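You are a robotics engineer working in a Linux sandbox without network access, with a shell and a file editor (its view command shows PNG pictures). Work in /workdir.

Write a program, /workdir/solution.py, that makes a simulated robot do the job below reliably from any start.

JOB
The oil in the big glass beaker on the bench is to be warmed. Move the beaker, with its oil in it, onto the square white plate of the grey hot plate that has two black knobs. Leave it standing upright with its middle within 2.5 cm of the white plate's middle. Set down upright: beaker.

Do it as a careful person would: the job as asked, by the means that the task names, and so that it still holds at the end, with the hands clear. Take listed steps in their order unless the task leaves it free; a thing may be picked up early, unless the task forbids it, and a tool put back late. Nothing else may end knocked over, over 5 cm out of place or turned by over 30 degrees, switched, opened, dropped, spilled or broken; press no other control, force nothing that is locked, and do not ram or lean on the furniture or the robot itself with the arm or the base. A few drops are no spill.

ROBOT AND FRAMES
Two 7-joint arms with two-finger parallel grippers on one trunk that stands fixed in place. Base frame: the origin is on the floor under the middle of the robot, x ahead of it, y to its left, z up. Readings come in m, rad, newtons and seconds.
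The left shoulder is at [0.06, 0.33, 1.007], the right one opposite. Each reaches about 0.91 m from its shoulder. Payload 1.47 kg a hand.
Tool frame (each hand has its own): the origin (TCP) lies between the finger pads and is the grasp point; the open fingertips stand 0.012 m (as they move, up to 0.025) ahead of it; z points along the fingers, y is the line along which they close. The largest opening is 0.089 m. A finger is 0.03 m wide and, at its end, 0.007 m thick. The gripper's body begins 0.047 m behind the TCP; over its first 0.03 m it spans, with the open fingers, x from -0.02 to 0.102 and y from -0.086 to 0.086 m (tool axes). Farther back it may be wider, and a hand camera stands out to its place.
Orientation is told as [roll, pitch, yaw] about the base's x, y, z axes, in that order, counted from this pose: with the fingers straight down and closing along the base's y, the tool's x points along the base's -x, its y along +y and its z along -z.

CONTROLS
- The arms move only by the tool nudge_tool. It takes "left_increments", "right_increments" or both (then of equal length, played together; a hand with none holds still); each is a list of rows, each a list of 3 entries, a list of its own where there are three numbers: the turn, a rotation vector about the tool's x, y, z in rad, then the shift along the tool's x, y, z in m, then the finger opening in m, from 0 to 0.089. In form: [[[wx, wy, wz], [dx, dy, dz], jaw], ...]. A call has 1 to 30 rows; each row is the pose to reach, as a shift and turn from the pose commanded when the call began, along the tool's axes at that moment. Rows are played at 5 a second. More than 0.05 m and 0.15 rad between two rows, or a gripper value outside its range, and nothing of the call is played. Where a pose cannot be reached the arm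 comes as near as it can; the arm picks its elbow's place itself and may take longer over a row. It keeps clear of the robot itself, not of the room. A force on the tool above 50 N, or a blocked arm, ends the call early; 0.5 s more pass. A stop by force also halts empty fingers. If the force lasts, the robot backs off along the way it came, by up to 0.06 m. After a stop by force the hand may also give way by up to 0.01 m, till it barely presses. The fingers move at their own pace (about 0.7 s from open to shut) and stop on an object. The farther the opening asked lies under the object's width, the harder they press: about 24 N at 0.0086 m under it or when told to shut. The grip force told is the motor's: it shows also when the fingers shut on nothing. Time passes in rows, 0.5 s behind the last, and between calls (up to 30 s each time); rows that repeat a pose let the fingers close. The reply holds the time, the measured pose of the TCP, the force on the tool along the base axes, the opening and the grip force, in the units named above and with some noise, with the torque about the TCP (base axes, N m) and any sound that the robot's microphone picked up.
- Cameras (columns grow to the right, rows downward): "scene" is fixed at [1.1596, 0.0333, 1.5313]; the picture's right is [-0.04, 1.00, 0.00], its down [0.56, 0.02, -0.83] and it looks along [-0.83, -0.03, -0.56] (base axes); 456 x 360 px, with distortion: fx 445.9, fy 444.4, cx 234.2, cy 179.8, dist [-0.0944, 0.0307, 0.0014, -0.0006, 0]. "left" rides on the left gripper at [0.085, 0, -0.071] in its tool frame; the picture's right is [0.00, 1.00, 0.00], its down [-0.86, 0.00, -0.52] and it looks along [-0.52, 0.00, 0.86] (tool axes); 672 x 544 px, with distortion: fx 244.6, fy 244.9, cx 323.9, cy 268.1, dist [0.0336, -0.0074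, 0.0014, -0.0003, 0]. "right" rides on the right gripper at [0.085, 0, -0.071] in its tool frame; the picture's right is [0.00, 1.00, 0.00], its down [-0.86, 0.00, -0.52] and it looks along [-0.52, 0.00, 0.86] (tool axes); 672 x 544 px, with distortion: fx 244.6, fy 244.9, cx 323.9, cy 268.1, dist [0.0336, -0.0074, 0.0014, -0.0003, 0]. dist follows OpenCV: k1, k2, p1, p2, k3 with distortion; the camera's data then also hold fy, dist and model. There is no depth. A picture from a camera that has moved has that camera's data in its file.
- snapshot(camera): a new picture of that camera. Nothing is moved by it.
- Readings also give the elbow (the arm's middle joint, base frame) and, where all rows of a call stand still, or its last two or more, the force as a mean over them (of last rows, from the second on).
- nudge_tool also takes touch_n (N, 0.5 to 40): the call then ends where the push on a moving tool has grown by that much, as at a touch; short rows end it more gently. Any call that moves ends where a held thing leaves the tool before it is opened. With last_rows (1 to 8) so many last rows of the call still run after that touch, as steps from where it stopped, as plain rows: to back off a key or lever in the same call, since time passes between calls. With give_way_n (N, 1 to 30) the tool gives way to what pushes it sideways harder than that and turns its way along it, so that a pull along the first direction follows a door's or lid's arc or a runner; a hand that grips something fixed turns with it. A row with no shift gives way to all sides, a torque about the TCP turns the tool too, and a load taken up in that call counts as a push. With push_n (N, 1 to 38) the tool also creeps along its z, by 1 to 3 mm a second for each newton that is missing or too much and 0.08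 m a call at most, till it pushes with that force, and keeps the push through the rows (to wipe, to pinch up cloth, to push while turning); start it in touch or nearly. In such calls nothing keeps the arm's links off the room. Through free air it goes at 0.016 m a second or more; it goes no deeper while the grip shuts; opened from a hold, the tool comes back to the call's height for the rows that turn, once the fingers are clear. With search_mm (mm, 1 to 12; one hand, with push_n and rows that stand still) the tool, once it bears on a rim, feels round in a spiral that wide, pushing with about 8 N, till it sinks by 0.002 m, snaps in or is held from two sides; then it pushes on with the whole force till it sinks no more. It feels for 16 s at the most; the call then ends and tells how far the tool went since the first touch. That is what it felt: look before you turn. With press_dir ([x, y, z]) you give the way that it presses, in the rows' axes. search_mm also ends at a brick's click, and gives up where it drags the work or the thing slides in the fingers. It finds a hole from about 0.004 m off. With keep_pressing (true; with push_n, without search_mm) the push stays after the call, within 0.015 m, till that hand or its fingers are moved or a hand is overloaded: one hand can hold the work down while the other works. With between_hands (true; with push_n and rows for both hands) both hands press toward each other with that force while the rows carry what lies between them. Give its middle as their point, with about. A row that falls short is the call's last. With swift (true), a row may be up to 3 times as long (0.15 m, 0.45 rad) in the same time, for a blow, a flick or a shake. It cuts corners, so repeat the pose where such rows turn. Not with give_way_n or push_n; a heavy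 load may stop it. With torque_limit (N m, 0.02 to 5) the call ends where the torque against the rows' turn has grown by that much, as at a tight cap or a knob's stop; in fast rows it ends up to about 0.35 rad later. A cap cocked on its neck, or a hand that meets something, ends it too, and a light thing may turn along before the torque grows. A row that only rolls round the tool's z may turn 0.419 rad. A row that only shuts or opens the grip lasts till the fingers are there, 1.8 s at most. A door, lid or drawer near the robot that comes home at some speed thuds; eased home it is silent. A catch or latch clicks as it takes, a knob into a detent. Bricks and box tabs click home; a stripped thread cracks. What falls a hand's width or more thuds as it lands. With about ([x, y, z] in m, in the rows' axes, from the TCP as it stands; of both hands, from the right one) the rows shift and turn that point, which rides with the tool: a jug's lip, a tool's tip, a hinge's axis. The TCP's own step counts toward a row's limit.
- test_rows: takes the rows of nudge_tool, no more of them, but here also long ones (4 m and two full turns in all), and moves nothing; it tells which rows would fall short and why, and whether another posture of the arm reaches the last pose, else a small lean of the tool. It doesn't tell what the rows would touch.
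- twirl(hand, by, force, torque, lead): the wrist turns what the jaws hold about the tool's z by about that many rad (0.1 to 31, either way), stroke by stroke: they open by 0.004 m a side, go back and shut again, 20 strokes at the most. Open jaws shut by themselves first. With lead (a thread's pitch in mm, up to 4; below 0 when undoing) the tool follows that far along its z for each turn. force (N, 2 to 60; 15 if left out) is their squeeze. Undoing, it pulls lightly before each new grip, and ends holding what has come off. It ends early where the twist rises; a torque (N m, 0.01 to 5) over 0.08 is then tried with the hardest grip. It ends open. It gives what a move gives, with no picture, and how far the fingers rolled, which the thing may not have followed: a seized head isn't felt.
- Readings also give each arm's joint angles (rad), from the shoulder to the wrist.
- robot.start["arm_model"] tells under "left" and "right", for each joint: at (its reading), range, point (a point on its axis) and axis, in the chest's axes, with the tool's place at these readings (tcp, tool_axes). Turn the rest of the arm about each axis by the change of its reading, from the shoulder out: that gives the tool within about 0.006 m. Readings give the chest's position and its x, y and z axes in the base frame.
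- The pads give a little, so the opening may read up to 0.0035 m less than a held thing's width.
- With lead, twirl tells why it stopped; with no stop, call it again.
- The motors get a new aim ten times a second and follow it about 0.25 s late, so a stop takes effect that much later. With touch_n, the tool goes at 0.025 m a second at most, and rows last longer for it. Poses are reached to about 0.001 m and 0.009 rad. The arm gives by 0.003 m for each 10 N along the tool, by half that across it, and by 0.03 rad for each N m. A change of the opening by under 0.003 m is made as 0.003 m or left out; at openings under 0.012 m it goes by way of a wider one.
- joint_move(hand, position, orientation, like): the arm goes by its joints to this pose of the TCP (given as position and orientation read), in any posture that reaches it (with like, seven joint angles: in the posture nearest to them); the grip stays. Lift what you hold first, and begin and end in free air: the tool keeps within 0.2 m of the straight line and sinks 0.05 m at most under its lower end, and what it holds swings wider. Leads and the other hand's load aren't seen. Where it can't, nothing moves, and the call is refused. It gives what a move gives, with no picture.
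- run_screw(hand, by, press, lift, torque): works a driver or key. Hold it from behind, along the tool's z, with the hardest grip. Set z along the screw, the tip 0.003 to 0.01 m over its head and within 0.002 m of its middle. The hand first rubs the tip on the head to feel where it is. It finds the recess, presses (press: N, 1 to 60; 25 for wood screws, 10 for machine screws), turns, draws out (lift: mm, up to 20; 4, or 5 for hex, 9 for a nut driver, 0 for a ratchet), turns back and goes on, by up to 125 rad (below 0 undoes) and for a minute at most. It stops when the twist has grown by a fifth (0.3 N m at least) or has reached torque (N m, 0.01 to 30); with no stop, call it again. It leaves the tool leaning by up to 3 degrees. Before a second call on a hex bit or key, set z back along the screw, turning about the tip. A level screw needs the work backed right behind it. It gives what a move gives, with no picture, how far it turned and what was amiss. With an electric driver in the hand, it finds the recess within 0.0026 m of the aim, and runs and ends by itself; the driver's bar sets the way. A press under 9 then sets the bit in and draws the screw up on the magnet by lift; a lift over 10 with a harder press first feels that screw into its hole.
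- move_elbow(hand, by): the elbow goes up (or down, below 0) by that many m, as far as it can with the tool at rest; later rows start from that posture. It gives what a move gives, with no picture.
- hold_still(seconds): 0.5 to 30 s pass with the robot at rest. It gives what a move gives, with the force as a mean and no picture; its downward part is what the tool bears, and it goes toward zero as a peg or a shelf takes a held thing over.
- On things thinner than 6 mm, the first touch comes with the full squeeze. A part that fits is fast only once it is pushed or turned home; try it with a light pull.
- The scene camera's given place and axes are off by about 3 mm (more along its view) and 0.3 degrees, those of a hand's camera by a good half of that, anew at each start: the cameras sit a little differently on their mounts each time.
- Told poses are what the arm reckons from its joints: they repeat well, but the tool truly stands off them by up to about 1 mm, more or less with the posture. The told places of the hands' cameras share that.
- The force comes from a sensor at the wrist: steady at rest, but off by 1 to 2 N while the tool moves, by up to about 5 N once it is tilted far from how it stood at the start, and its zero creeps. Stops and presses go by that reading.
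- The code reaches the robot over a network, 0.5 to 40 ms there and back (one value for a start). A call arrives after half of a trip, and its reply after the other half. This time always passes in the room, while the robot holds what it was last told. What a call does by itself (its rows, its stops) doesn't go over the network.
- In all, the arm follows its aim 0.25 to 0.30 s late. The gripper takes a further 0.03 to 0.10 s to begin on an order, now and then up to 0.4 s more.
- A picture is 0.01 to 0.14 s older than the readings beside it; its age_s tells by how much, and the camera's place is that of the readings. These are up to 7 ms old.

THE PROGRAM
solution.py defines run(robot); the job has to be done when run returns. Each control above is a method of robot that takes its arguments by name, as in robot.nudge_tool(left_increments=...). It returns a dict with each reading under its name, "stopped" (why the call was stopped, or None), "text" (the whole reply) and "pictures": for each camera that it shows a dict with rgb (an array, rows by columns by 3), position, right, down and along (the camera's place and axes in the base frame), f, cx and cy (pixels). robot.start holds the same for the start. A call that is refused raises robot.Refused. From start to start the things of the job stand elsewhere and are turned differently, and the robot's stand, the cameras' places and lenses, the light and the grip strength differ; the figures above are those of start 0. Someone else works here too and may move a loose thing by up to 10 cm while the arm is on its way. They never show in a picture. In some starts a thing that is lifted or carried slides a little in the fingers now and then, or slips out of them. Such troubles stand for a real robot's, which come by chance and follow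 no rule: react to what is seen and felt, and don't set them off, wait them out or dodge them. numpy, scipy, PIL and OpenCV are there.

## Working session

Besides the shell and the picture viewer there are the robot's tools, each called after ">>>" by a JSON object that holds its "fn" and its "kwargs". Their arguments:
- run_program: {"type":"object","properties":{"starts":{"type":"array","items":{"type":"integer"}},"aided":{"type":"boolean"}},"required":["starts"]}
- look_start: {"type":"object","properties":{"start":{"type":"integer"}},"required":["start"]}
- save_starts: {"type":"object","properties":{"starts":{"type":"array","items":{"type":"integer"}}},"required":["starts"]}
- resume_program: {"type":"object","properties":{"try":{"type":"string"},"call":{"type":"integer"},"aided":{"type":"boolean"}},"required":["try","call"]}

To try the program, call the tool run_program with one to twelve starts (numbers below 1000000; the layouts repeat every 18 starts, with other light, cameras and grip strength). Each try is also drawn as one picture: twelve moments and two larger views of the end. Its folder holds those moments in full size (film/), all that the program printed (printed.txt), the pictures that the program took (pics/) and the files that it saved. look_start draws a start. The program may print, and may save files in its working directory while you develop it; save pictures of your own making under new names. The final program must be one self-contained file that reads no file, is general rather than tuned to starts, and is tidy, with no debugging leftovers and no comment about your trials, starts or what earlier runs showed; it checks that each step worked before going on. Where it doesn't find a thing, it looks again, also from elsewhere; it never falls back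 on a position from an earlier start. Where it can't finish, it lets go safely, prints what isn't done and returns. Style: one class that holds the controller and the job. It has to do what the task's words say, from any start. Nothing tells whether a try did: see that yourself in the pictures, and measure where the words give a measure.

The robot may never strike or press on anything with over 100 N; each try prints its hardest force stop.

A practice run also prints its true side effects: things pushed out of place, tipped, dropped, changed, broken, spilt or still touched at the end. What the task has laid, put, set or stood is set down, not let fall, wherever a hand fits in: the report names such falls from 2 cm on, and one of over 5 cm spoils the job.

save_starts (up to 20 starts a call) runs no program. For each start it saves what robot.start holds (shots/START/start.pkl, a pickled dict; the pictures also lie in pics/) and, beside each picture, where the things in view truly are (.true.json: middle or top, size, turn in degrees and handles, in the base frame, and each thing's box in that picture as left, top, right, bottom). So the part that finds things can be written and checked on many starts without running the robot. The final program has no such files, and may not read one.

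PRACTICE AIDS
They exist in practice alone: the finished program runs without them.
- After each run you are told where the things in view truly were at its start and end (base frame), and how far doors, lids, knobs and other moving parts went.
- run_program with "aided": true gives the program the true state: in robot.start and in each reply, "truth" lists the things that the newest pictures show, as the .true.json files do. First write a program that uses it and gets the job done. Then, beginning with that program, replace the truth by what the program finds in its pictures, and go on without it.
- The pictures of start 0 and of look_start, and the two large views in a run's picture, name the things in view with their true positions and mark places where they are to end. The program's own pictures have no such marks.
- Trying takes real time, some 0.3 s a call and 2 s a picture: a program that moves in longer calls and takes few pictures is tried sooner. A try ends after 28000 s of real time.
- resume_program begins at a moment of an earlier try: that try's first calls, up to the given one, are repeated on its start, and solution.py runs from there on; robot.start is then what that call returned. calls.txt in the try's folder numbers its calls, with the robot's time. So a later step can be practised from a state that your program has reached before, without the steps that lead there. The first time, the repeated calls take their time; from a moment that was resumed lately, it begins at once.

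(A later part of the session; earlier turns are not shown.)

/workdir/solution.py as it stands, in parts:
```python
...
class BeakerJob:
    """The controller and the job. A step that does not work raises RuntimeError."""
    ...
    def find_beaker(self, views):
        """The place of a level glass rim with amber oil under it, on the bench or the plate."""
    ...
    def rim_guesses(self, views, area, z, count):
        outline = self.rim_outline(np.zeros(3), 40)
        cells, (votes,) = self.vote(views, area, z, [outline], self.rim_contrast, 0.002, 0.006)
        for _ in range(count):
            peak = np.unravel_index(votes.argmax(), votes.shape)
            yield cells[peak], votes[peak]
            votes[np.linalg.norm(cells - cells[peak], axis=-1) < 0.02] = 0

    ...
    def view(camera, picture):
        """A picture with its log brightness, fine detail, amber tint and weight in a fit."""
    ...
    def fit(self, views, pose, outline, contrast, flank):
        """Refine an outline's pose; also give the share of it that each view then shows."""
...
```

```bash
cd /workdir && cat solution.py
```

```text
"""Move the beaker of oil onto the middle of the hot plate's white plate.

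The beaker is wider than the jaws, so its wall is pinched at the rim, well above the oil.
It travels low over the bench and is raised only beside the hot plate. Where no single arm
reaches both places, one arm stands it beside the hot plate and the other takes over.

Lengths are in metres, in the base frame. A beaker's place is the middle of its rim; the
plate's pose is the middle of its top and the yaw that points from its knobs to its back.
"""
import cv2
import numpy as np
from scipy.ndimage import maximum_filter
from scipy.optimize import least_squares
from scipy.spatial.transform import Rotation

HANDS = ("left", "right")
UP = np.array([0.0, 0.0, 1.0])
FINGERS_DOWN = np.diag([-1.0, 1.0, -1.0])
WORK_POSTURE = (0.8, -0.6, -0.4, 1.8, -0.2, 1.9, -2.7)  # leaves the wrist room to turn for a grip

# The things of the job.
RIM_RADIUS = 0.0467
WALL_RADIUS = 0.044
BEAKER_HEIGHT = 0.125
PLATE_SIDE = 0.175
PLATE_HEIGHT = 0.10
HOUSING = ((-0.17, -0.10), (0.12, 0.10))  # footprint's corners in the plate's axes
KNOBS = ((-0.157, -0.045, -0.05), (-0.157, 0.045, -0.05))

# Where they are searched for.
SEARCH_AREA = (0.25, 0.95, -0.55, 0.60)
PLATE_LEVELS = np.arange(0.87, 1.07, 0.015)
VANTAGES = ((0.45, 0.20, 1.25), (0.50, 0.36, 1.22), (0.30, 0.20, 1.30))  # left hand; right mirrored

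# How the beaker is handled.
OPEN, AJAR, SHUT = 0.089, 0.04, 0.0
GRIP_DEPTH = 0.023  # TCP under the rim
CLEAR_OF_RIM = 0.035  # TCP over the rim, with the fingertips out of the beaker
LOOK_HEIGHT = 0.085
CARRY_GAP = 0.022  # beaker's foot over the bench
CROSSING_GAP = 0.035  # beaker's foot over the plate's edge
MAX_SLIDE = 0.010  # beyond this the beaker is stood down and gripped anew
MIN_WEIGHT = 2.0  # newtons that tell a held beaker from an empty hand
TOLERANCE = 0.015  # from the plate's middle
ATTEMPTS = 10


class BeakerJob:
    """The controller and the job. A step that does not work raises RuntimeError."""

    def __init__(self, robot):
        self.robot = robot
        self.readings = robot.start
        self.jaw = dict.fromkeys(HANDS, OPEN)
        self.arms = {hand: self.measure_arm(hand) for hand in HANDS}
        self.plate = None
        self.hand = None  # the hand that is at the beaker
        self.yaw = 0.0
        self.grip_offset = None  # from the rim's middle to the TCP
        self.refuge = None  # where the held beaker can be stood if the carry fails
        self.empty_force = 0.0
        self.weight = 0.0
        self.rim_over_tcp = 0.0
        self.slide = 0.0

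    # ---------------------------------------------------------------- the job

    def run(self):
        trouble = "it is not in the plate's middle"
        for attempts_left in range(ATTEMPTS, -1, -1):
            try:
                rim, views = self.survey()
                if rim is None:
                    trouble = f"no {'hot plate' if self.plate is None else 'upright beaker'} is seen"
                    break
                miss = np.linalg.norm(rim[:2] - self.plate[:2])
                if self.on_hot_plate(rim) and miss < TOLERANCE:
                    print(f"Done: the beaker stands {miss * 1000:.0f} mm from the plate's middle.")
                    return
                if attempts_left:
                    self.transfer(rim, *self.plan(rim, views))
            except (RuntimeError, self.robot.Refused) as setback:
                trouble = str(setback)
                print(f"Setback: {trouble}")
                self.recover()
        print(f"Not done: the beaker has not been stood on the white plate ({trouble}).")

    def transfer(self, rim, hand, yaw, grip_offset, spot, onto_plate):
        """Take the beaker to the spot beside the hot plate and, if asked, on to the plate."""
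        self.pick_up(hand, rim, yaw, grip_offset)
        if not self.on_hot_plate(rim):
            self.carry_low(spot)
        if onto_plate:
            self.carry_onto_plate()
        self.set_down()
        self.release()

    def pick_up(self, hand, rim, yaw, grip_offset):
        """Straddle the wall, looking at each stage, pinch it and lift the beaker a little."""
        self.move(hand, self.pull_in(hand, rim + grip_offset + (LOOK_HEIGHT + GRIP_DEPTH) * UP),
                  yaw, jaw=AJAR)
        rim = self.confirm_rim(hand, rim, within=0.02, support=0.4)
        self.hand, self.yaw, self.grip_offset = hand, yaw, grip_offset
        self.move(hand, rim + grip_offset + (CLEAR_OF_RIM + GRIP_DEPTH) * UP, yaw, speed=0.06)
        self.confirm_rim(hand, rim, within=0.006, support=0.3)
        self.move(hand, rim + grip_offset, yaw, speed=0.02, touch_n=4)
        self.confirm_rim(hand, rim, within=0.008, support=0.2)

        self.empty_force = self.vertical_force()
        self.refuge, self.slide = rim, 0.0
        self.set_jaw(SHUT)
        if not self.wall_in_fingers():
            raise RuntimeError("the fingers did not close on the beaker's wall")
        self.move(hand, rim + grip_offset + CARRY_GAP * UP, yaw, speed=0.025)
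        self.weight = self.empty_force - self.vertical_force()
        if self.weight < MIN_WEIGHT or not self.wall_in_fingers():
            raise RuntimeError("the beaker did not come up with the hand")
        height = self.held_rim_height()
        self.rim_over_tcp = GRIP_DEPTH if height is None else height
        if self.rim_over_tcp < GRIP_DEPTH - MAX_SLIDE - 0.003:
            raise RuntimeError("the beaker has slid in the fingers")

    def carry_low(self, spot):
        """Carry the beaker just over the bench in short legs, with an eye on the hot plate."""
        start = self.refuge
        way = np.append(spot[:2] - start[:2], 0.0)
        legs = int(np.ceil(np.linalg.norm(way) / 0.15)) if np.linalg.norm(way) > 0.008 else 0
        for leg in range(1, legs + 1):
            plate = self.look_for_plate()
            if plate is not None and np.linalg.norm(plate[:2] - self.plate[:2]) > 0.025:
                self.plate = plate
                raise RuntimeError("the hot plate has been moved")
            self.refuge = start + way * leg / legs
            self.carry(self.refuge + CARRY_GAP * UP)
            self.check_slide()

    def carry_onto_plate(self):
        """Rise beside the hot plate, cross over, and centre on the plate as seen from above."""
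        if not self.on_hot_plate(self.refuge):
            self.carry(np.append(self.refuge[:2], self.goal()[2] + CROSSING_GAP))
            self.check_slide()
        for _ in range(4):
            aim = self.goal()
            self.carry(aim + CROSSING_GAP * UP)
            plate = self.look_for_plate()
            if plate is not None:
                self.plate = plate
                if np.linalg.norm(plate[:2] - aim[:2]) < 0.006:
                    self.refuge = aim
                    return
        raise RuntimeError("the white plate is not seen under the beaker")

    def carry(self, rim):
        """Move the held beaker's rim there, then feel and look whether it is still held well."""
        self.move(self.hand, rim + self.grip_offset + self.slide * UP, self.yaw, speed=0.07)
        if not self.wall_in_fingers() or self.load() < 0.5 * self.weight:
            raise RuntimeError("the hand no longer bears the beaker")
        height = self.held_rim_height()
        if height is not None:
            self.slide = max(0.0, self.rim_over_tcp - height)

    def check_slide(self):
        if self.slide > MAX_SLIDE:
            raise RuntimeError("the beaker has slid in the fingers")

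    def set_down(self):
        """Lower the beaker until what is under it bears its weight."""
        lowest = np.append(self.position(self.hand)[:2], self.refuge[2] - GRIP_DEPTH - 0.012)
        if self.load() > 0.6 * self.weight:
            near = lowest + (0.012 + self.slide + CARRY_GAP) * UP
            if self.position(self.hand)[2] > near[2] + 0.015:
                self.glide(self.hand, near, self.yaw, speed=0.04)
            self.glide(self.hand, lowest, self.yaw, speed=0.01, touch_n=3)
        for _ in range(40):
            if self.load() < 0.3 * self.weight:
                return
            if self.position(self.hand)[2] < lowest[2] + 0.001:
                break
            self.glide(self.hand, self.position(self.hand) - 0.001 * UP, self.yaw)
        raise RuntimeError("nothing took the beaker's weight")

    def release(self):
        """Open the fingers and draw them straight up out of the beaker."""
        self.set_jaw(AJAR)
        if self.readings[f"{self.hand}_finger_gap"] < AJAR - 0.01:
            raise RuntimeError("the fingers did not open")
        here = self.position(self.hand)
        rise = np.clip(self.goal()[2] - here[2], -CLEAR_OF_RIM, GRIP_DEPTH) + CLEAR_OF_RIM
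        self.glide(self.hand, here + rise * UP, self.yaw, speed=0.04)
        self.hand = None

    def recover(self):
        """Stand the beaker down if it is still held, and get the hand clear of it."""
        if self.hand is None:
            return
        try:
            if self.wall_in_fingers() and self.load() > MIN_WEIGHT:
                self.weight = self.load()
                over_refuge = np.append((self.refuge + self.grip_offset)[:2],
                                        self.position(self.hand)[2])
                self.glide(self.hand, over_refuge, self.yaw, speed=0.02, touch_n=6)
                self.set_down()
            self.release()
        except (RuntimeError, self.robot.Refused) as setback:
            print(f"Setback while letting go: {setback}")

    # ---------------------------------------------------------------- planning

    def goal(self):
        return self.plate[:3] + BEAKER_HEIGHT * UP

    def on_hot_plate(self, rim):
        return abs(rim[2] - self.goal()[2]) < 0.02

    def from_plate_axes(self, points):
        return self.plate[:3] + Rotation.from_euler("z", self.plate[3]).apply(points)

    def housing_distance(self, points):
        """Level distance of points from the hot plate's housing."""
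        local = Rotation.from_euler("z", -self.plate[3]).apply(points - self.plate[:3])[..., :2]
        return np.linalg.norm(local - np.clip(local, *HOUSING), axis=-1)

    def plan(self, rim, views):
        """Choose the hand, its grip and the spot beside the hot plate; park the other hand."""
        options = []
        over_plate = self.goal() + (CROSSING_GAP + MAX_SLIDE - GRIP_DEPTH) * UP
        for spot, spot_cost in self.spots(rim, views):
            raised = np.append(spot[:2], self.goal()[2] + CROSSING_GAP - GRIP_DEPTH)
            for hand, other in (HANDS, HANDS[::-1]):
                cost, *grip = self.best_grip(hand, rim, [raised, over_plate])
                options.append((spot_cost + cost, hand, *grip, spot, [raised, over_plate]))
                if np.linalg.norm(spot - rim) > 0.03:
                    over_spot = [spot + CLEAR_OF_RIM * UP]
                    cost, *grip = self.best_grip(hand, rim, over_spot)
                    cost += 0.3 + self.best_grip(other, spot, [raised, over_plate])[0]
                    options.append((spot_cost + cost, hand, *grip, spot, over_spot))
        options.sort(key=lambda option: option[0])
        for cost, hand, yaw, offset, spot, stations in options[:12]:
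            if not np.isfinite(cost):
                break
            self.park(HANDS[hand == "left"])
            route = [rim + CLEAR_OF_RIM * UP, rim - GRIP_DEPTH * UP, *stations]
            if self.in_reach(hand, [point + offset for point in route], yaw):
                return hand, yaw, offset - GRIP_DEPTH * UP, spot, len(stations) == 2
        raise RuntimeError("no grip on the beaker is in reach")

    def spots(self, rim, views):
        """Places for the beaker beside the hot plate that a low carry gets to, with their cost."""
        if self.on_hot_plate(rim):
            return [(rim, 0.0)]
        gap = self.housing_distance(rim)
        found = [(rim, 0.0)] if gap > RIM_RADIUS + 0.025 else []
        for back in np.arange(-0.10, 0.03, 0.02):
            for side in (-0.22, -0.19, 0.19, 0.22):
                spot = np.append(self.from_plate_axes([back, side, 0.0])[:2], rim[2])
                closest = self.housing_distance(np.linspace(rim, spot, 30)).min()
                if closest > min(gap - 0.002, RIM_RADIUS + 0.025):
                    found.append((spot, self.clutter(views, spot - BEAKER_HEIGHT * UP)))
        return [(spot, clutter + np.linalg.norm((spot - self.goal())[:2])
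                 + 0.3 * np.linalg.norm(spot - rim)) for spot, clutter in found]

    def best_grip(self, hand, rim, stations):
        """Cost, hand yaw and place on the wall that leave the arm the most reach to spare."""
        yaws = np.tile(np.linspace(0.0, 1.9, 20), 2) * (1 if hand == "left" else -1)
        outward = np.stack([-np.sin(yaws), np.cos(yaws), 0 * yaws], -1)
        outward[20:] *= -1
        points = np.array([rim + CLEAR_OF_RIM * UP, *stations]) + WALL_RADIUS * outward[:, None]
        spare = self.spare_reach(hand, points)
        cost = 600 * np.sum(np.maximum(0.04 - spare, 0) ** 2, 1) + 0.02 * np.abs(np.abs(yaws) - 0.9)
        cost[spare.min(1) < -0.005] = np.inf
        if not self.on_hot_plate(rim):
            cost[self.housing_distance(rim + (WALL_RADIUS + 0.03) * outward) < 0.03] = np.inf
        best = cost.argmin()
        return cost[best], yaws[best], WALL_RADIUS * outward[best]

    def measure_arm(self, hand):
        """Shoulder, stretched length up to the wrist, and the TCP's drop and offset from it."""
        model = self.robot.start["arm_model"][hand]
        shoulder, elbow, wrist = (np.array(model["point"][joint]) for joint in (1, 3, 5))
        tool = np.array(model["tcp"]) - wrist
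        drop = abs(tool @ model["axis"][6])
        return (shoulder + self.robot.start["chest position"],
                np.linalg.norm(elbow - shoulder) + np.linalg.norm(wrist - elbow),
                drop, np.sqrt(tool @ tool - drop ** 2))

    def spare_reach(self, hand, points):
        """How much farther out than these points the TCP gets with the fingers down."""
        shoulder, length, drop, offset = self.arms[hand]
        away = points - shoulder
        level = np.sqrt(np.maximum(length ** 2 - (away[..., 2] + drop) ** 2, 0))
        return level + offset - np.linalg.norm(away[..., :2], axis=-1)

    def pull_in(self, hand, point):
        """The point, drawn toward the shoulder if it lies at the end of the arm's reach."""
        inward = (self.arms[hand][0] - point) * [1, 1, 0]
        lack = max(0.0, 0.02 - self.spare_reach(hand, point))
        return point + lack * inward / np.linalg.norm(inward)

    def in_reach(self, hand, route, yaw):
        rows = [[*(part.tolist() for part in self.step_to(hand, point, yaw)), self.jaw[hand]]
                for point in route]
        reply = self.robot.test_rows(**{f"{hand}_increments": rows})
        return "every row is in reach" in reply["text"]

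    # ---------------------------------------------------------------- moving and feeling
< truncated lines 306-358 >
...nd][0] + [0.30, 0.0, 0.21])

    def unwind(self, hand):
        """Change the arm's posture, high in free air, if its wrist is wound the other way."""
        if self.readings[f"{hand}_joint angles"][6] > 1.0:
            self.park(hand)
            self.readings = self.robot.joint_move(hand=hand, position=self.position(hand).tolist(),
                                                  orientation=[0, 0, 0], like=list(WORK_POSTURE))
            if self.readings["stopped"]:
                raise RuntimeError(self.readings["stopped"])

    def set_jaw(self, opening):
        self.jaw[self.hand] = opening
        rows = [[[0, 0, 0], [0, 0, 0], opening]] * 4
        self.readings = self.robot.nudge_tool(**{f"{self.hand}_increments": rows})

    def wall_in_fingers(self):
        return 0.0015 < self.readings[f"{self.hand}_finger_gap"] < 0.014

    def vertical_force(self):
        self.readings = self.robot.hold_still(seconds=0.5)
        return self.readings[f"{self.hand}_ft_force"][2]

    def load(self):
        return self.empty_force - self.vertical_force()

    # ---------------------------------------------------------------- finding things

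    def survey(self):
        """With the hands clear, find the plate and the beaker, from other places if need be."""
        if self.hand is not None:
            raise RuntimeError("the hand is still at the beaker")
        if self.plate is None:
            self.plate = self.find_plate([self.view(camera, picture) for camera, picture
                                          in self.robot.start["pictures"].items()])
        for hand in HANDS:
            self.unwind(hand)
        self.face_plate()
        for vantage in (None, *VANTAGES):
            if vantage is not None:
                self.withdraw("left", np.array(vantage))
                self.withdraw("right", np.array(vantage) * [1, -1, 1])
            views = self.look("scene", *HANDS)
            plate = None if self.plate is None else self.find_plate(views, near=self.plate)
            if plate is None:
                plate = self.find_plate(views)
            if plate is not None:
                self.plate = plate
                rim = self.find_beaker(views)
                if rim is not None:
                    return rim, views
        return None, views

    def face_plate(self):
        """Put the nearer hand's camera in front of the plate and park the other hand."""
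        if self.plate is None:
            return
        near = HANDS[int(self.plate[1] < 0)]
        self.park(HANDS[near == "left"])
        self.withdraw(near, self.pull_in(near, self.plate[:3] + [-0.14, 0.0, 0.22]))

    def look_for_plate(self):
        """The plate's pose near where it last was, or None if too little of it shows from here."""
        return self.find_plate(self.look("scene", *HANDS), near=self.plate)

    def find_plate(self, views, near=None):
        """The pose of a light square of the plate's size with two black knobs before it."""
        area, levels = SEARCH_AREA, PLATE_LEVELS
        if near is not None:
            area, levels = np.repeat(near[:2], 2) + [-0.13, 0.13, -0.13, 0.13], near[2:3]
        yaws = np.radians(np.arange(-40, 50, 10))
        outlines = [self.plate_outline(np.array([0, 0, 0, yaw]), 5) for yaw in yaws]
        guesses = []
        for z in levels:
            cells, votes = self.vote(views, area, z, outlines, self.plate_contrast, 0.005, 0.012)
            turn, i, j = np.unravel_index(votes.argmax(), votes.shape)
            guesses.append((votes.max(), np.append(cells[i, j], yaws[turn])))
        guesses.sort(key=lambda guess: -guess[0])
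        pose, support = max((self.fit(views, guess, self.plate_outline, self.plate_contrast, 3)
                             for _, guess in guesses[:4]), key=lambda fit: fit[1].sum())
        if support.max() < 0.5 or support.sum() < 0.9:
            return None
        turns = pose[3] + np.arange(-1, 3) * np.pi / 2
        if near is not None:
            yaw = turns[np.cos(turns - near[3]).argmax()]
            return np.append(pose[:3], yaw) if abs(pose[2] - near[2]) < 0.02 else None
        knobs = [self.knobs_seen(views, pose[:3], yaw) for yaw in turns]
        return np.append(pose[:3], turns[np.argmax(knobs)]) if max(knobs) > 0.3 else None

    def knobs_seen(self, views, top, yaw):
        """How clearly two dark spots with a lighter gap show where the knobs belong."""
        places = top + Rotation.from_euler("z", yaw).apply(np.linspace(*KNOBS, 3))
        total = 0.0
        for view in views:
            one, gap, other = self.sample(view, "light", places[None])[0]
            total += np.fmax(gap - np.maximum(one, other), 0)
        return total

    def find_beaker(self, views):
        """The place of a level glass rim with amber oil under it, on the bench or the plate."""
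        on_plate = np.repeat(self.plate[:2], 2) + [-0.13, 0.13, -0.13, 0.13]
        best, best_score = None, 0.0
        for area, z in ((SEARCH_AREA, self.goal()[2] - PLATE_HEIGHT), (on_plate, self.goal()[2])):
            for guess, votes in self.rim_guesses(views, area, z, 6):
                oil = np.clip([self.oil_seen(view, guess) / 0.2 for view in views], 0, 1)
                if oil.sum() < 1.2 or votes < 0.5:
                    continue
                rim, support = self.fit(views, guess, self.rim_outline, self.rim_contrast, 6)
                score = votes + 0.3 * oil.sum()
                if score > best_score and support.max() > 0.3 and abs(rim[2] - z) < 0.02:
                    best, best_score = rim, score
        return best

    def rim_guesses(self, views, area, z, count):
        outline = self.rim_outline(np.zeros(3), 40)
        cells, (votes,) = self.vote(views, area, z, [outline], self.rim_contrast, 0.002, 0.006)
        for _ in range(count):
            peak = np.unravel_index(votes.argmax(), votes.shape)
            yield cells[peak], votes[peak]
            votes[np.linalg.norm(cells - cells[peak], axis=-1) < 0.02] = 0

    def oil_seen(self, view, rim):
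        """How much more amber the beaker's lower part is than what lies around it."""
        middle = rim - (BEAKER_HEIGHT - 0.025) * UP
        ring = self.rim_outline(rim, 24)[1]
        inside, around = self.sample(view, "amber", middle + np.stack([0.02 * ring, 0.09 * ring]))
        if np.isnan(inside).any() or np.isnan(around).all():
            return 0.0
        return np.median(inside) - np.nanpercentile(around, 35)

    def clutter(self, views, foot):
        """The share of the bench round that point that is not plain bare top."""
        ring = self.rim_outline(foot, 36)[1]
        points = foot + np.linspace(0.01, 0.06, 8)[:, None, None] * ring
        shares = []
        for view in views:
            tint = self.sample(view, "amber", points)
            bare = (self.sample(view, "detail", points) < 0.05) & (np.abs(tint) < 0.45)
            shares.append(1 - bare.mean())
        return np.median(shares)

    def confirm_rim(self, hand, rim, within, support):
        """The rim's place in that hand's camera, which has to be near the expected one."""
        views = self.look(hand)
        area = np.repeat(rim[:2], 2) + [-within, within, -within, within]
        guesses = [rim, next(self.rim_guesses(views, area, rim[2], 1))[0]]
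        seen, share = max((self.fit(views, guess, self.rim_outline, self.rim_contrast, 6)
                           for guess in guesses), key=lambda fit: fit[1][0])
        if share[0] < support or np.abs(seen - rim).max() > within:
            raise RuntimeError("the beaker is not where it was seen")
        return seen

    def held_rim_height(self):
        """How far the held beaker's rim stands over the TCP, or None if it does not show."""
        views = self.look(self.hand)
        tcp = self.position(self.hand)
        rim, share = max((self.fit(views, tcp - self.grip_offset - slide * UP,
                                   self.rim_outline, self.rim_contrast, 6)
                          for slide in (0.0, 0.007, 0.014, 0.021)), key=lambda fit: fit[1][0])
        return rim[2] - tcp[2] if share[0] > 0.2 else None

    # ---------------------------------------------------------------- outlines in pictures

    def look(self, *cameras):
        return [self.view(camera, self.robot.snapshot(camera=camera)["pictures"][camera])
                for camera in cameras]

    @staticmethod
    def view(camera, picture):
        """A picture with its log brightness, fine detail, amber tint and weight in a fit."""
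        rgb = cv2.GaussianBlur(np.asarray(picture["rgb"], np.float32), (0, 0), 0.6) + 20
        light = np.log(rgb.mean(2))
        soft = cv2.GaussianBlur(rgb, (0, 0), 1.2)
        return dict(picture, light=light, weight=1.0 if camera in HANDS else 0.3,
                    detail=np.abs(np.log(soft.mean(2)) - cv2.GaussianBlur(light, (0, 0), 3)),
                    amber=np.log(soft[..., :2].mean(2) / soft[..., 2]))

    @staticmethod
    def project(view, points):
        """Pixels of the points, and the pixels per metre at each."""
        rays = points - view["position"]
        depth = np.maximum(rays @ view["along"], 1e-3)
        x, y = rays @ view["right"] / depth, rays @ view["down"] / depth
        r2 = x * x + y * y
        k1, k2, p1, p2, k3 = view["dist"]
        gain = 1 + r2 * (k1 + r2 * (k2 + r2 * k3))
        u = view["f"] * (x * gain + 2 * p1 * x * y + p2 * (r2 + 2 * x * x)) + view["cx"]
        v = view["fy"] * (y * gain + p1 * (r2 + 2 * y * y) + 2 * p2 * x * y) + view["cy"]
        return np.where((r2 < 4)[..., None], np.stack([u, v], -1), -1e3), view["f"] / depth

    @staticmethod
    def read(image, pixels):
        """The image's values at a 2-d array of pixels; NaN outside the picture."""
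        return cv2.remap(image, pixels.astype(np.float32), None, cv2.INTER_LINEAR,
                         borderValue=np.nan)

    def sample(self, view, layer, points):
        return self.read(view[layer], self.project(view, points)[0])

    @staticmethod
    def rim_outline(pose, count=72):
        """Points on the rim and the outward direction at each."""
        angles = np.arange(count) * 2 * np.pi / count
        outward = np.stack([np.cos(angles), np.sin(angles), 0 * angles], -1)
        return pose[:3] + RIM_RADIUS * outward, outward

    @staticmethod
    def plate_outline(pose, count=16):
        """Points on the plate's four edges and the outward direction at each."""
        angles = np.repeat(pose[3] + np.arange(4) * np.pi / 2, count)
        outward = np.stack([np.cos(angles), np.sin(angles), 0 * angles], -1)
        along = np.tile(np.linspace(-0.43, 0.43, count), 4)[:, None] * np.cross(UP, outward)
        return pose[:3] + PLATE_SIDE * (outward / 2 + along), outward

    @staticmethod
    def rim_contrast(inner, on, outer):
        """The rim is a light line, which looks a little darker only before something white."""
        darker = np.where(on > np.log(170), np.minimum(inner, outer) - on, -1)
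        return np.maximum(on - np.maximum(inner, outer), darker) / 0.08

    @staticmethod
    def plate_contrast(inner, on, outer):
        """The plate's edge is a step from white to grey; a step to black is a finger's."""
        return np.where(inner - outer < 1.1, (inner - outer) / 0.25, 0)

    def vote(self, views, area, z, outlines, contrast, step, flank):
        """For each outline and each cell of a level grid, the share of it that the views show."""
        pad = int((np.abs([points for points, _ in outlines]).max() + flank) / step) + 2
        x, y = np.meshgrid(np.arange(area[0] - pad * step, area[1] + pad * step, step),
                           np.arange(area[2] - pad * step, area[3] + pad * step, step),
                           indexing="ij")
        cells = np.stack([x, y, np.full_like(x, z)], -1)
        rows, columns = x.shape[0] - 2 * pad, x.shape[1] - 2 * pad
        slack = 1 + 2 * int(0.004 / step) if len(views) > 1 else 1  # the cameras disagree a little
        votes = np.zeros((len(outlines), rows, columns), np.float32)
        for view in views:
            flat = self.sample(view, "light", cells)
            for total, (points, outward) in zip(votes, outlines):
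                across = points[:, None] + np.array([[-flank], [0], [flank]]) * outward[:, None]
                share = np.zeros_like(total)
                for shifts in np.rint(across / step).astype(int) + pad:
                    seen = contrast(*(flat[i:i + rows, j:j + columns] for i, j, _ in shifts))
                    share += np.fmin(np.fmax(seen, 0), 1) / len(points)
                total += 0.8 * maximum_filter(share, slack) + 0.2 * share
        return cells[pad:pad + rows, pad:pad + columns], votes

    def match(self, view, points, outward, contrast, flank, span):
        """Search across an outline for its best contrast: pixels, unit steps and strengths."""
        pixels, scale = self.project(view, points)
        tangent = self.project(view, points + 0.001 * np.cross(UP, outward))[0] - pixels
        normal = tangent[:, ::-1] * [1, -1] / (np.linalg.norm(tangent, axis=1)[:, None] + 1e-9)
        outside = self.project(view, points + 0.001 * outward)[0] - pixels
        normal *= np.sign(np.sum(normal * outside, 1))[:, None]
        size = np.maximum(0.5, 0.0006 * scale)[:, None]
        offsets = np.arange(-span - flank - 1, span + flank + 2)[:, None]
        profile = self.read(view["light"], pixels[:, None] + offsets * (size * normal)[:, None])
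        profile = (profile[:, :-2] + profile[:, 1:-1] + profile[:, 2:]) / 3
        seen = np.nan_to_num(contrast(*(profile[:, start:start + 2 * span + 1]
                                        for start in (0, flank, 2 * flank))))
        steps = np.arange(-span, span + 1)
        best = steps[np.argmax(seen * (1 - 0.3 * (steps / span) ** 2), 1)]
        strength = np.where(seen.max(1) > 0.3, np.minimum(seen.max(1), 1), 0)
        return pixels + best[:, None] * size * normal, normal / size, strength

    def fit(self, views, pose, outline, contrast, flank):
        """Refine an outline's pose; also give the share of it that each view then shows."""
        for span in (14, 8, 4):
            matches = [self.match(view, *outline(pose), contrast, flank, span) for view in views]

            def misfit(candidate):
                points = outline(candidate)[0]
                return np.concatenate([
                    view["weight"] * strength
                    * np.sum((self.project(view, points)[0] - pixels) * across, 1)
                    for view, (pixels, across, strength) in zip(views, matches)])

            pose = least_squares(misfit, pose, loss="cauchy", f_scale=1.5, x_scale=0.001,
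                                 max_nfev=20).x
        return pose, np.array([self.match(view, *outline(pose), contrast, flank, 1)[2].mean()
                               for view in views])


def run(robot):
    BeakerJob(robot).run()
```

View /workdir/runs/024_start378002/film.png

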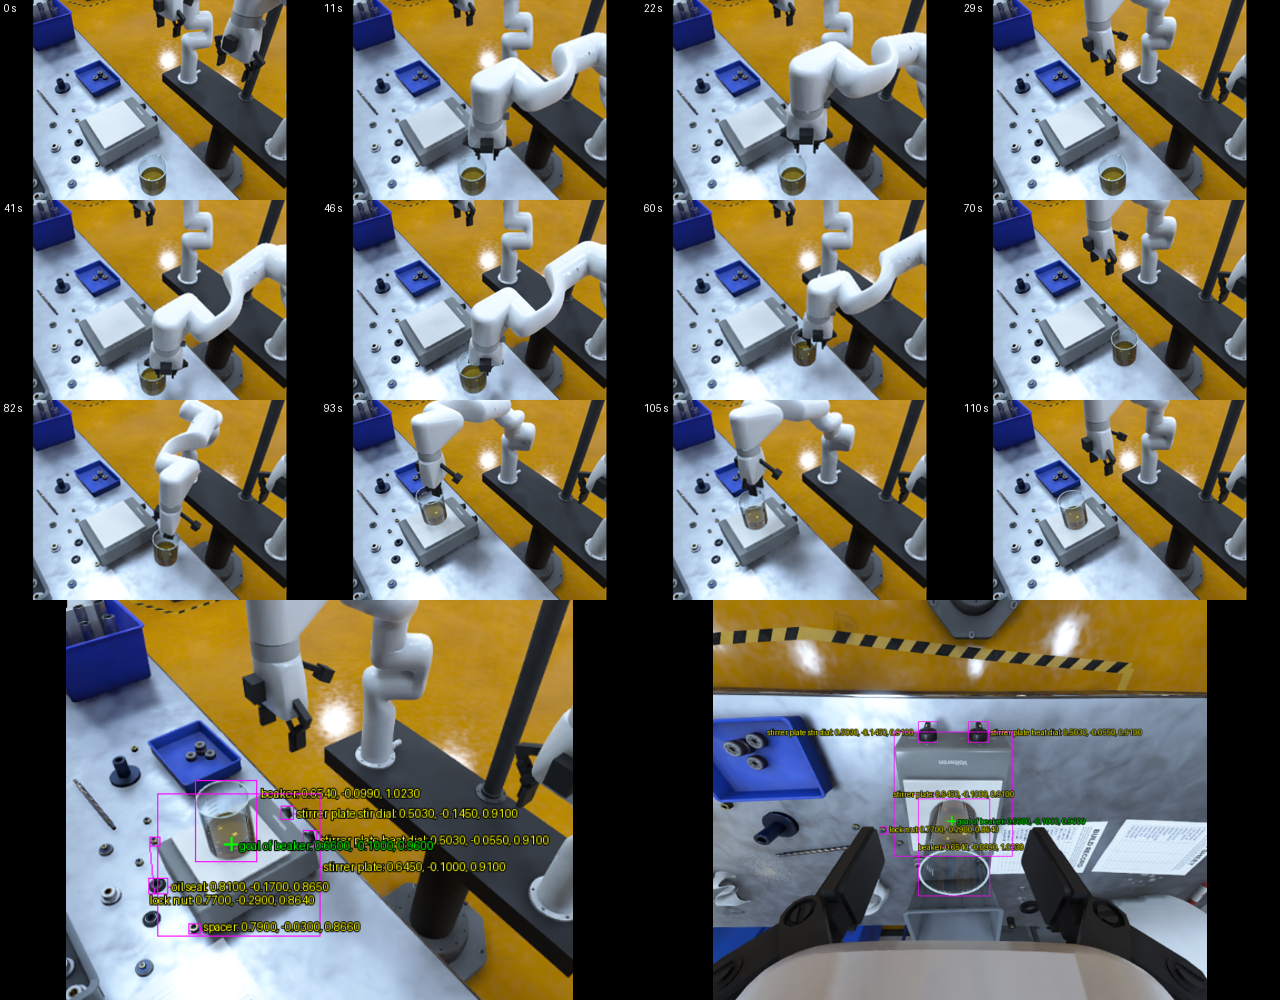

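```bash
cd /workdir && ls runs/024_start378002 runs/024_start378002/pics | head -80; cat runs/023_start252003/printed.txt
```

```text
runs/024_start378002:
calls.txt
film
film.png
pics
printed.txt
solution.py

runs/024_start378002/pics:
000_left.json
000_left.png
000_right.json
000_right.png
000_scene.json
000_scene.png
003_scene.json
003_scene.png
004_left.json
004_left.png
005_right.json
005_right.png
010_left.json
010_left.png
012_left.json
012_left.png
015_left.json
015_left.png
024_scene.json
024_scene.png
025_left.json
025_left.png
026_right.json
026_right.png
031_left.json
031_left.png
033_left.json
033_left.png
036_left.json
036_left.png
042_left.json
042_left.png
043_scene.json
043_scene.png
044_left.json
044_left.png
045_right.json
045_right.png
048_left.json
048_left.png
063_scene.json
063_scene.png
064_left.json
064_left.png
065_right.json
065_right.png
068_right.json
068_right.png
071_right.json
071_right.png
073_right.json
073_right.png
079_right.json
079_right.png
083_right.json
083_right.png
086_right.json
086_right.png
087_scene.json
087_scene.png
088_left.json
088_left.png
089_right.json
089_right.png
101_scene.json
101_scene.png
102_left.json
102_left.png
103_right.json
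103_right.png
Setback: the beaker has slid in the fingers
Done: the beaker stands 7 mm from the plate's middle.
```

View /workdir/runs/023_start252003/film.png

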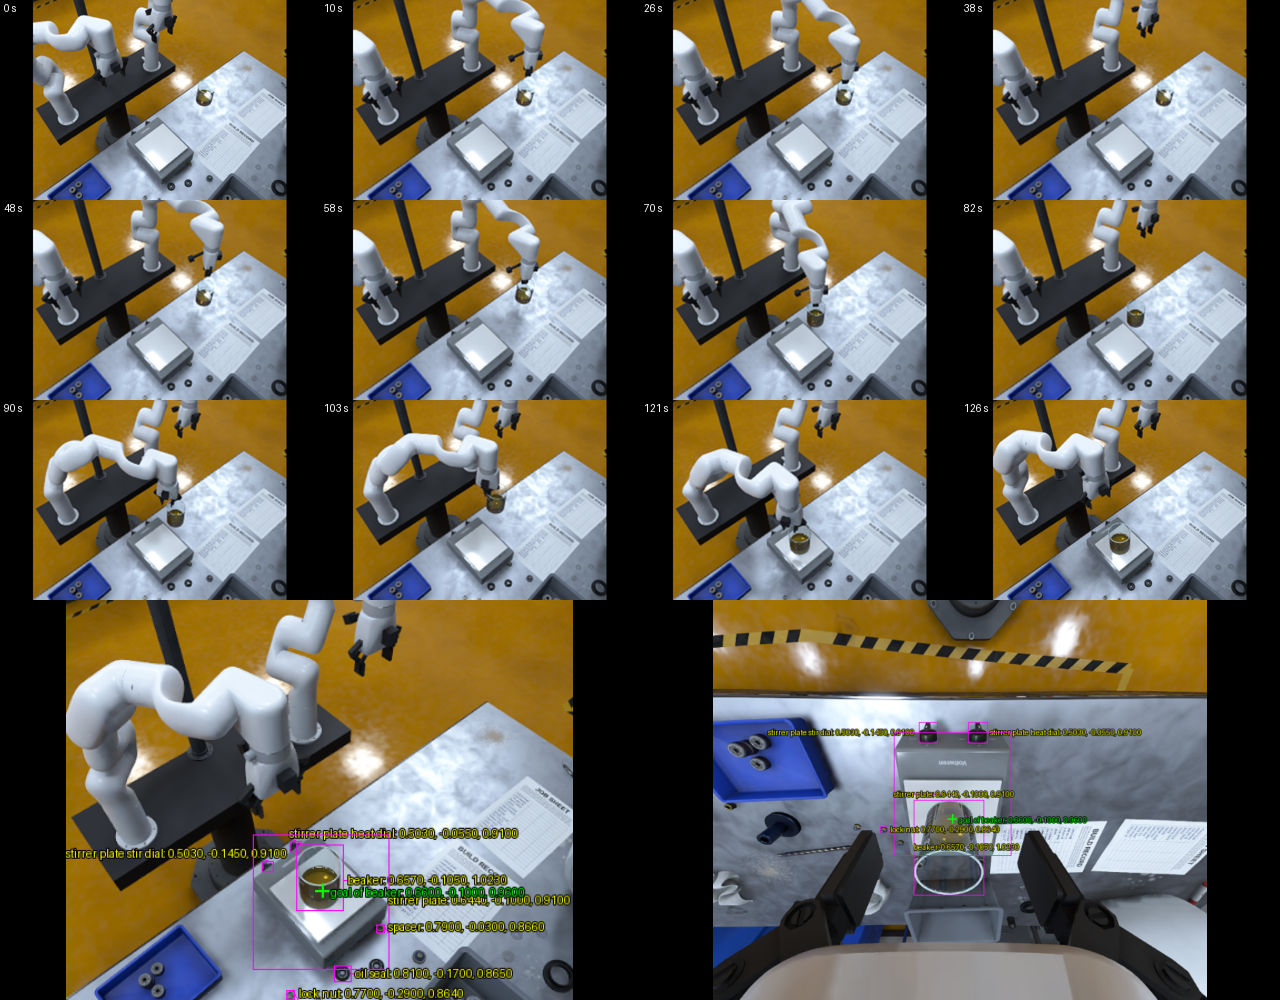

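```bash
cd /workdir && cat > /tmp/insp.py <<'E'
import json, numpy as np, cv2
from PIL import Image
import solution as S
J=S.BeakerJob.__new__(S.BeakerJob)
d='runs/024_start378002/pics/'
def load(n):
    j=json.load(open(d+n+'.json'))
    j=j.get('camera',j) if isinstance(j.get('camera',None),dict) else j
    p={k:(np.array(v) if isinstance(v,list) else v) for k,v in j.items()}
    p['rgb']=np.array(Image.open(d+n+'.png').convert('RGB'))
    return p
print(json.load(open(d+'010_left.json')).keys())
ims=[]
for grp in (('010_left','012_left','015_left'),('031_left','033_left','036_left')):
    row=[]
    for n in grp:
        row.append(np.array(Image.open(d+n+'.png').convert('RGB')))
    ims.append(np.hstack(row))
Image.fromarray(np.vstack(ims)).save('/tmp/insp_378002.png')
try:
    for grp in (('003_scene','004_left','005_right'),('024_scene','025_left','026_right')):
        views=[J.view(n.split('_')[1],load(n)) for n in grp]
        J.plate=np.array([0.66,-0.1,0.96,0.0])
        rim=J.find_beaker(views); print(grp,rim)
    r=rim
    for n in ('010_left','012_left','015_left','031_left','033_left','036_left'):
        v=[J.view('left',load(n))]
        area=np.repeat(r[:2],2)+[-.02,.02,-.02,.02]
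        for g in (r,next(J.rim_guesses(v,area,r[2],1))[0]):
            print(n,*[np.round(x,4) for x in J.fit(v,g,J.rim_outline,J.rim_contrast,6)])
except Exception as e:
    import traceback; traceback.print_exc()
E
PYTHONPATH=/workdir python3 /tmp/insp.py
```

```text
Traceback (most recent call last):
  File "/tmp/insp.py", line 1, in <module>
    import json, numpy as np, cv2
ModuleNotFoundError: No module named 'cv2'
```

```bash
cd /workdir && PYTHONPATH=/workdir:$PYTHONPATH python3 /tmp/insp.py
```

```text
dict_keys(['position', 'right', 'down', 'along', 'f', 'cx', 'cy', 'fy', 'dist', 'model', 'age_s'])
('003_scene', '004_left', '005_right') [0.65446421 0.15961018 0.98707752]
('024_scene', '025_left', '026_right') [0.65460583 0.15933286 0.98828155]
010_left [0.6573 0.159  0.9818] [0.8093]
010_left [0.6573 0.159  0.9818] [0.8101]
012_left [0.6574 0.1592 0.9816] [0.7712]
012_left [0.6571 0.1594 0.982 ] [0.79]
015_left [0.6547 0.1604 0.9842] [0.4157]
015_left [0.6546 0.1604 0.9842] [0.4151]
031_left [0.6575 0.1593 0.9812] [0.7885]
031_left [0.6575 0.1593 0.9813] [0.7862]
033_left [0.6572 0.1593 0.9819] [0.7768]
033_left [0.657  0.1597 0.982 ] [0.7374]
036_left [0.6542 0.1603 0.9846] [0.4294]
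036_left [0.6536 0.1603 0.985 ] [0.4012]
```

```bash
cd /workdir && cat >> /tmp/insp.py <<'E'
print('exact')
for a,b in (('010_left','015_left'),('031_left','036_left')):
    v=[J.view('left',load(a))]
    area=np.repeat(r[:2],2)+[-.02,.02,-.02,.02]
    rr,sh=max((J.fit(v,g,J.rim_outline,J.rim_contrast,6) for g in (r,next(J.rim_guesses(v,area,r[2],1))[0])),key=lambda f:f[1][0])
    v=[J.view('left',load(b))]
    area=np.repeat(rr[:2],2)+[-.008,.008,-.008,.008]
    for g in (rr,next(J.rim_guesses(v,area,rr[2],1))[0]):
        print(b,np.round(g,4),*[np.round(x,4) for x in J.fit(v,g,J.rim_outline,J.rim_contrast,6)], load(b)['age_s'])
E
PYTHONPATH=/workdir:$PYTHONPATH python3 /tmp/insp.py | tail -5
```

```text
exact
015_left [0.6573 0.159  0.9818] [0.6673 0.1593 0.9789] [0.4506] 0.052
015_left [0.6593 0.161  0.9818] [0.6623 0.1598 0.981 ] [0.4377] 0.052
036_left [0.6575 0.1593 0.9812] [0.6632 0.1596 0.9809] [0.4407] 0.04
036_left [0.6635 0.1593 0.9812] [0.6665 0.1594 0.9796] [0.4308] 0.04
```

View /tmp/insp_378002.png

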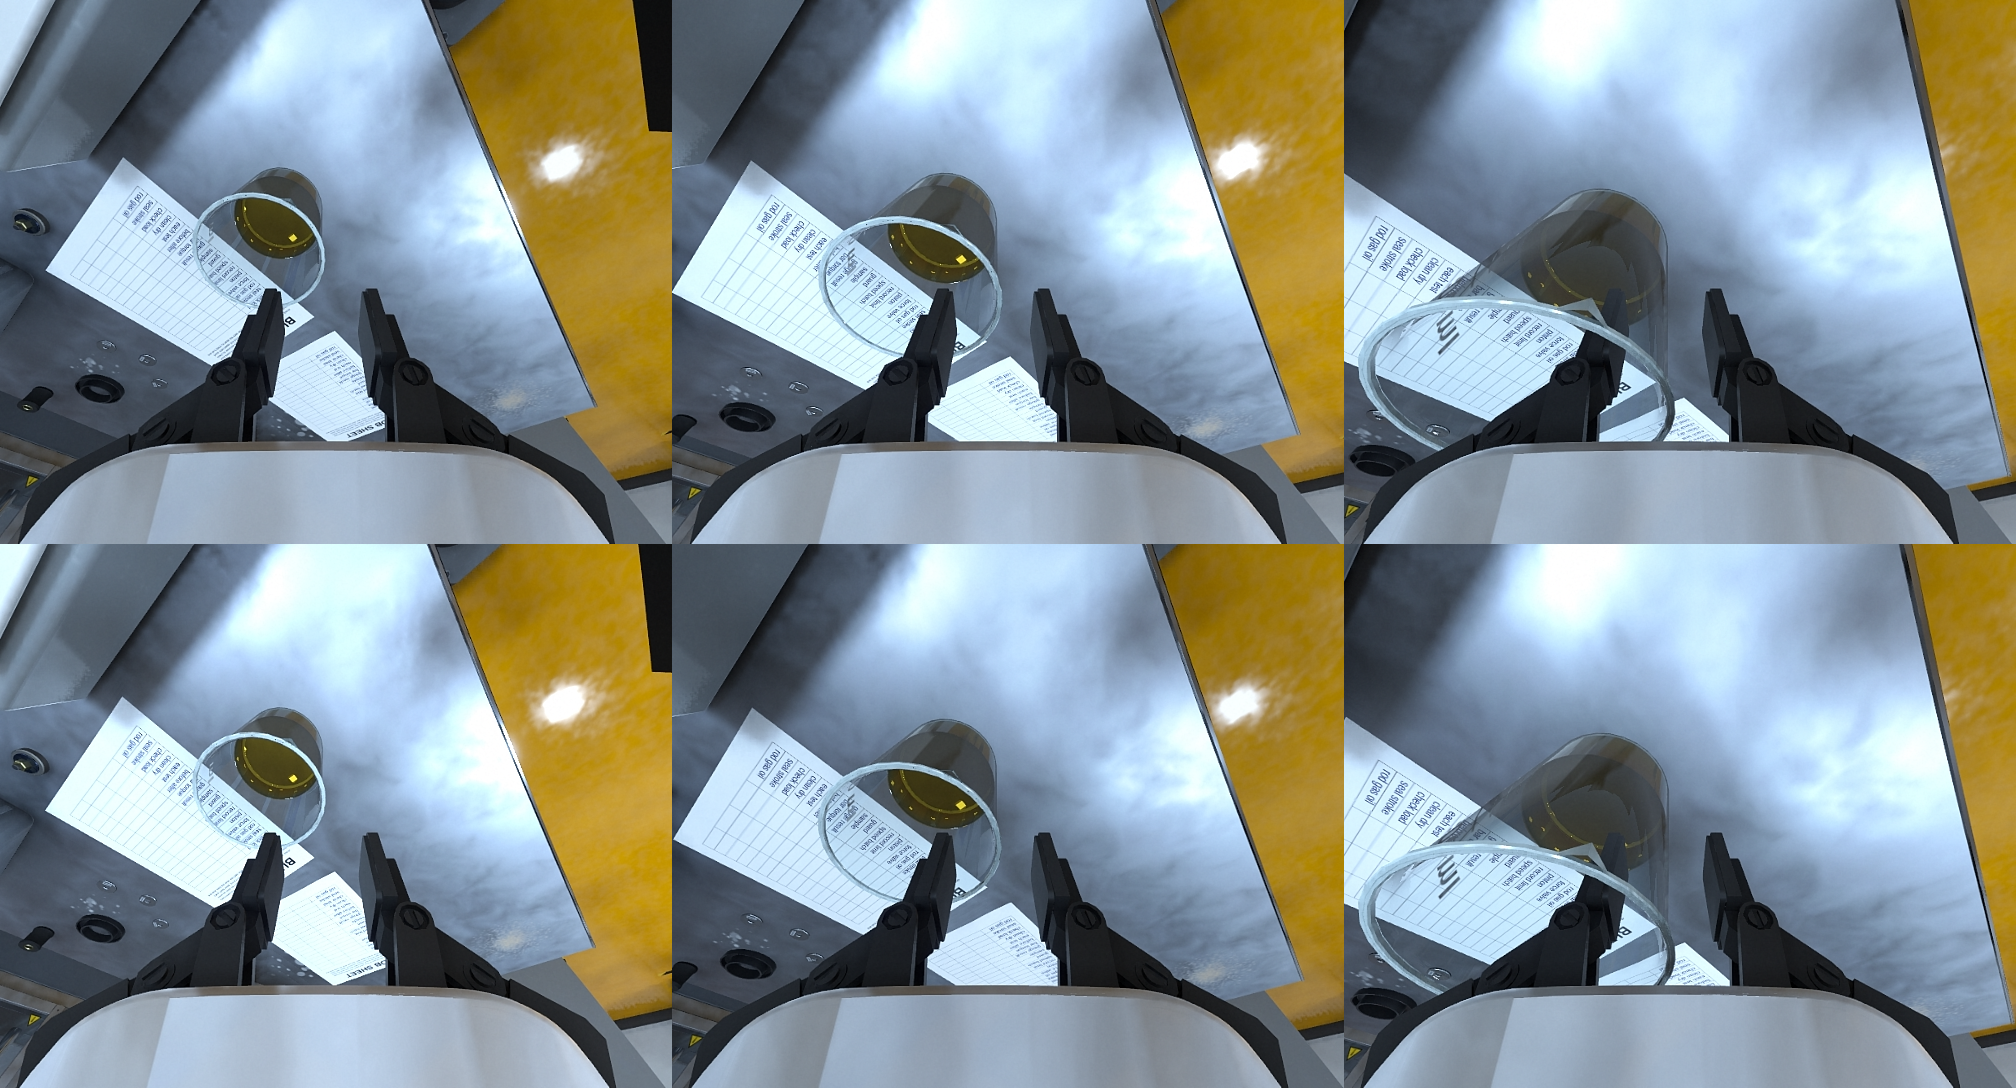

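```bash
cd /workdir && cat > /tmp/insp2.py <<'E'
import json, glob, os, numpy as np
from PIL import Image
import solution as S
J=S.BeakerJob.__new__(S.BeakerJob)
def load(p):
    j=json.load(open(p+'.json'))
    q={k:(np.array(v) if isinstance(v,list) else v) for k,v in j.items()}
    q['rgb']=np.array(Image.open(p+'.png').convert('RGB'))
    return q
def conf(v,r,w):
    area=np.repeat(r[:2],2)+[-w,w,-w,w]
    return max((J.fit(v,g,J.rim_outline,J.rim_contrast,6) for g in (r,next(J.rim_guesses(v,area,r[2],1))[0])),key=lambda f:f[1][0])
for d in sorted(glob.glob('runs/02[34]_*')):
    names=sorted(os.path.basename(p)[:-4] for p in glob.glob(d+'/pics/*.png'))
    names=[n for n in names if not n.startswith('000')]
    P={n:json.load(open(f'{d}/pics/{n}.json')) for n in names}
    for a,b,c in zip(names,names[1:],names[2:]):
        h=a.split('_')[1]
        if h=='scene' or b.split('_')[1]!=h or c.split('_')[1]!=h: continue
        za,zb,zc=(P[n]['position'][2] for n in (a,b,c))
        if not (0.035<za-zb<0.065 and 0.05<zb-zc<0.066): continue
        va=[J.view(h,load(f'{d}/pics/{a}'))]
        pc=np.array(P[c]['position'])
        z=zc-0.071+0.023
        g=next(J.rim_guesses(va,[pc[0]-.14,pc[0]+.14,pc[1]-.14,pc[1]+.14],z,1))[0]
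        r,s=conf(va,g,0.02)
        r2,s2=conf([J.view(h,load(f'{d}/pics/{b}'))],r,0.006)
        r3,s3=conf([J.view(h,load(f'{d}/pics/{c}'))],r,0.008)
        print(d[5:],a,'s1 %.2f'%s[0],'d2 %.1f s2 %.2f'%(1000*np.abs(r2-r).max(),s2[0]),'d3 %.1f s3 %.2f'%(1000*np.abs(r3-r).max(),s3[0]))
E
PYTHONPATH=/workdir:$PYTHONPATH python3 /tmp/insp2.py
```

```text
023_start198014 009_right s1 0.77 d2 0.3 s2 0.81 d3 1.3 s3 0.79
023_start216015 009_right s1 0.87 d2 0.5 s2 0.84 d3 0.9 s3 0.67
023_start234017 009_right s1 0.78 d2 0.8 s2 0.86 d3 1.2 s3 0.61
023_start252003 010_left s1 0.94 d2 0.3 s2 0.84 d3 1.0 s3 0.58
023_start252003 044_left s1 0.94 d2 0.5 s2 0.84 d3 0.7 s3 0.57
023_start252003 087_right s1 0.94 d2 0.5 s2 0.82 d3 1.3 s3 0.61
023_start270001 008_right s1 0.80 d2 1.0 s2 0.80 d3 2.5 s3 0.54
023_start288004 010_left s1 0.85 d2 1.5 s2 0.70 d3 3.3 s3 0.52
023_start288004 053_right s1 0.82 d2 0.6 s2 0.80 d3 2.7 s3 0.46
023_start306007 010_left s1 0.93 d2 0.5 s2 0.90 d3 1.4 s3 0.58
023_start306007 054_right s1 0.84 d2 1.0 s2 0.77 d3 0.9 s3 0.67
023_start324010 010_left s1 0.82 d2 0.4 s2 0.80 d3 2.0 s3 0.53
023_start324010 056_right s1 0.74 d2 0.8 s2 0.85 d3 0.5 s3 0.53
023_start342013 009_right s1 0.88 d2 1.1 s2 0.80 d3 0.2 s3 0.68
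024_start360000 010_left s1 0.92 d2 0.8 s2 0.82 d3 1.6 s3 0.65
024_start360000 055_right s1 0.86 d2 0.4 s2 0.83 d3 1.2 s3 0.67
024_start378002 010_left s1 0.81 d2 0.3 s2 0.79 d3 5.2 s3 0.44
024_start378002 031_left s1 0.79 d2 0.7 s2 0.77 d3 5.7 s3 0.44
024_start378002 068_right s1 0.94 d2 0.4 s2 0.82 d3 1.5 s3 0.60
024_start396005 008_right s1 0.78 d2 0.7 s2 0.80 d3 0.9 s3 0.59
024_start414006 010_left s1 0.83 d2 0.3 s2 0.85 d3 5.2 s3 0.55
024_start414006 055_right s1 0.83 d2 0.7 s2 0.83 d3 1.0 s3 0.65
024_start432008 008_right s1 0.76 d2 0.6 s2 0.82 d3 1.3 s3 0.81
024_start450009 008_right s1 0.80 d2 0.7 s2 0.80 d3 0.9 s3 0.61
024_start468011 010_left s1 0.85 d2 0.9 s2 0.83 d3 1.4 s3 0.48
024_start468011 053_right s1 0.78 d2 1.0 s2 0.90 d3 0.7 s3 0.53
024_start486012 010_left s1 0.81 d2 0.4 s2 0.79 d3 2.2 s3 0.51
024_start486012 047_right s1 0.83 d2 1.0 s2 0.80 d3 0.8 s3 0.60
024_start504016 008_right s1 0.90 d2 1.1 s2 0.80 d3 1.0 s3 0.57
```

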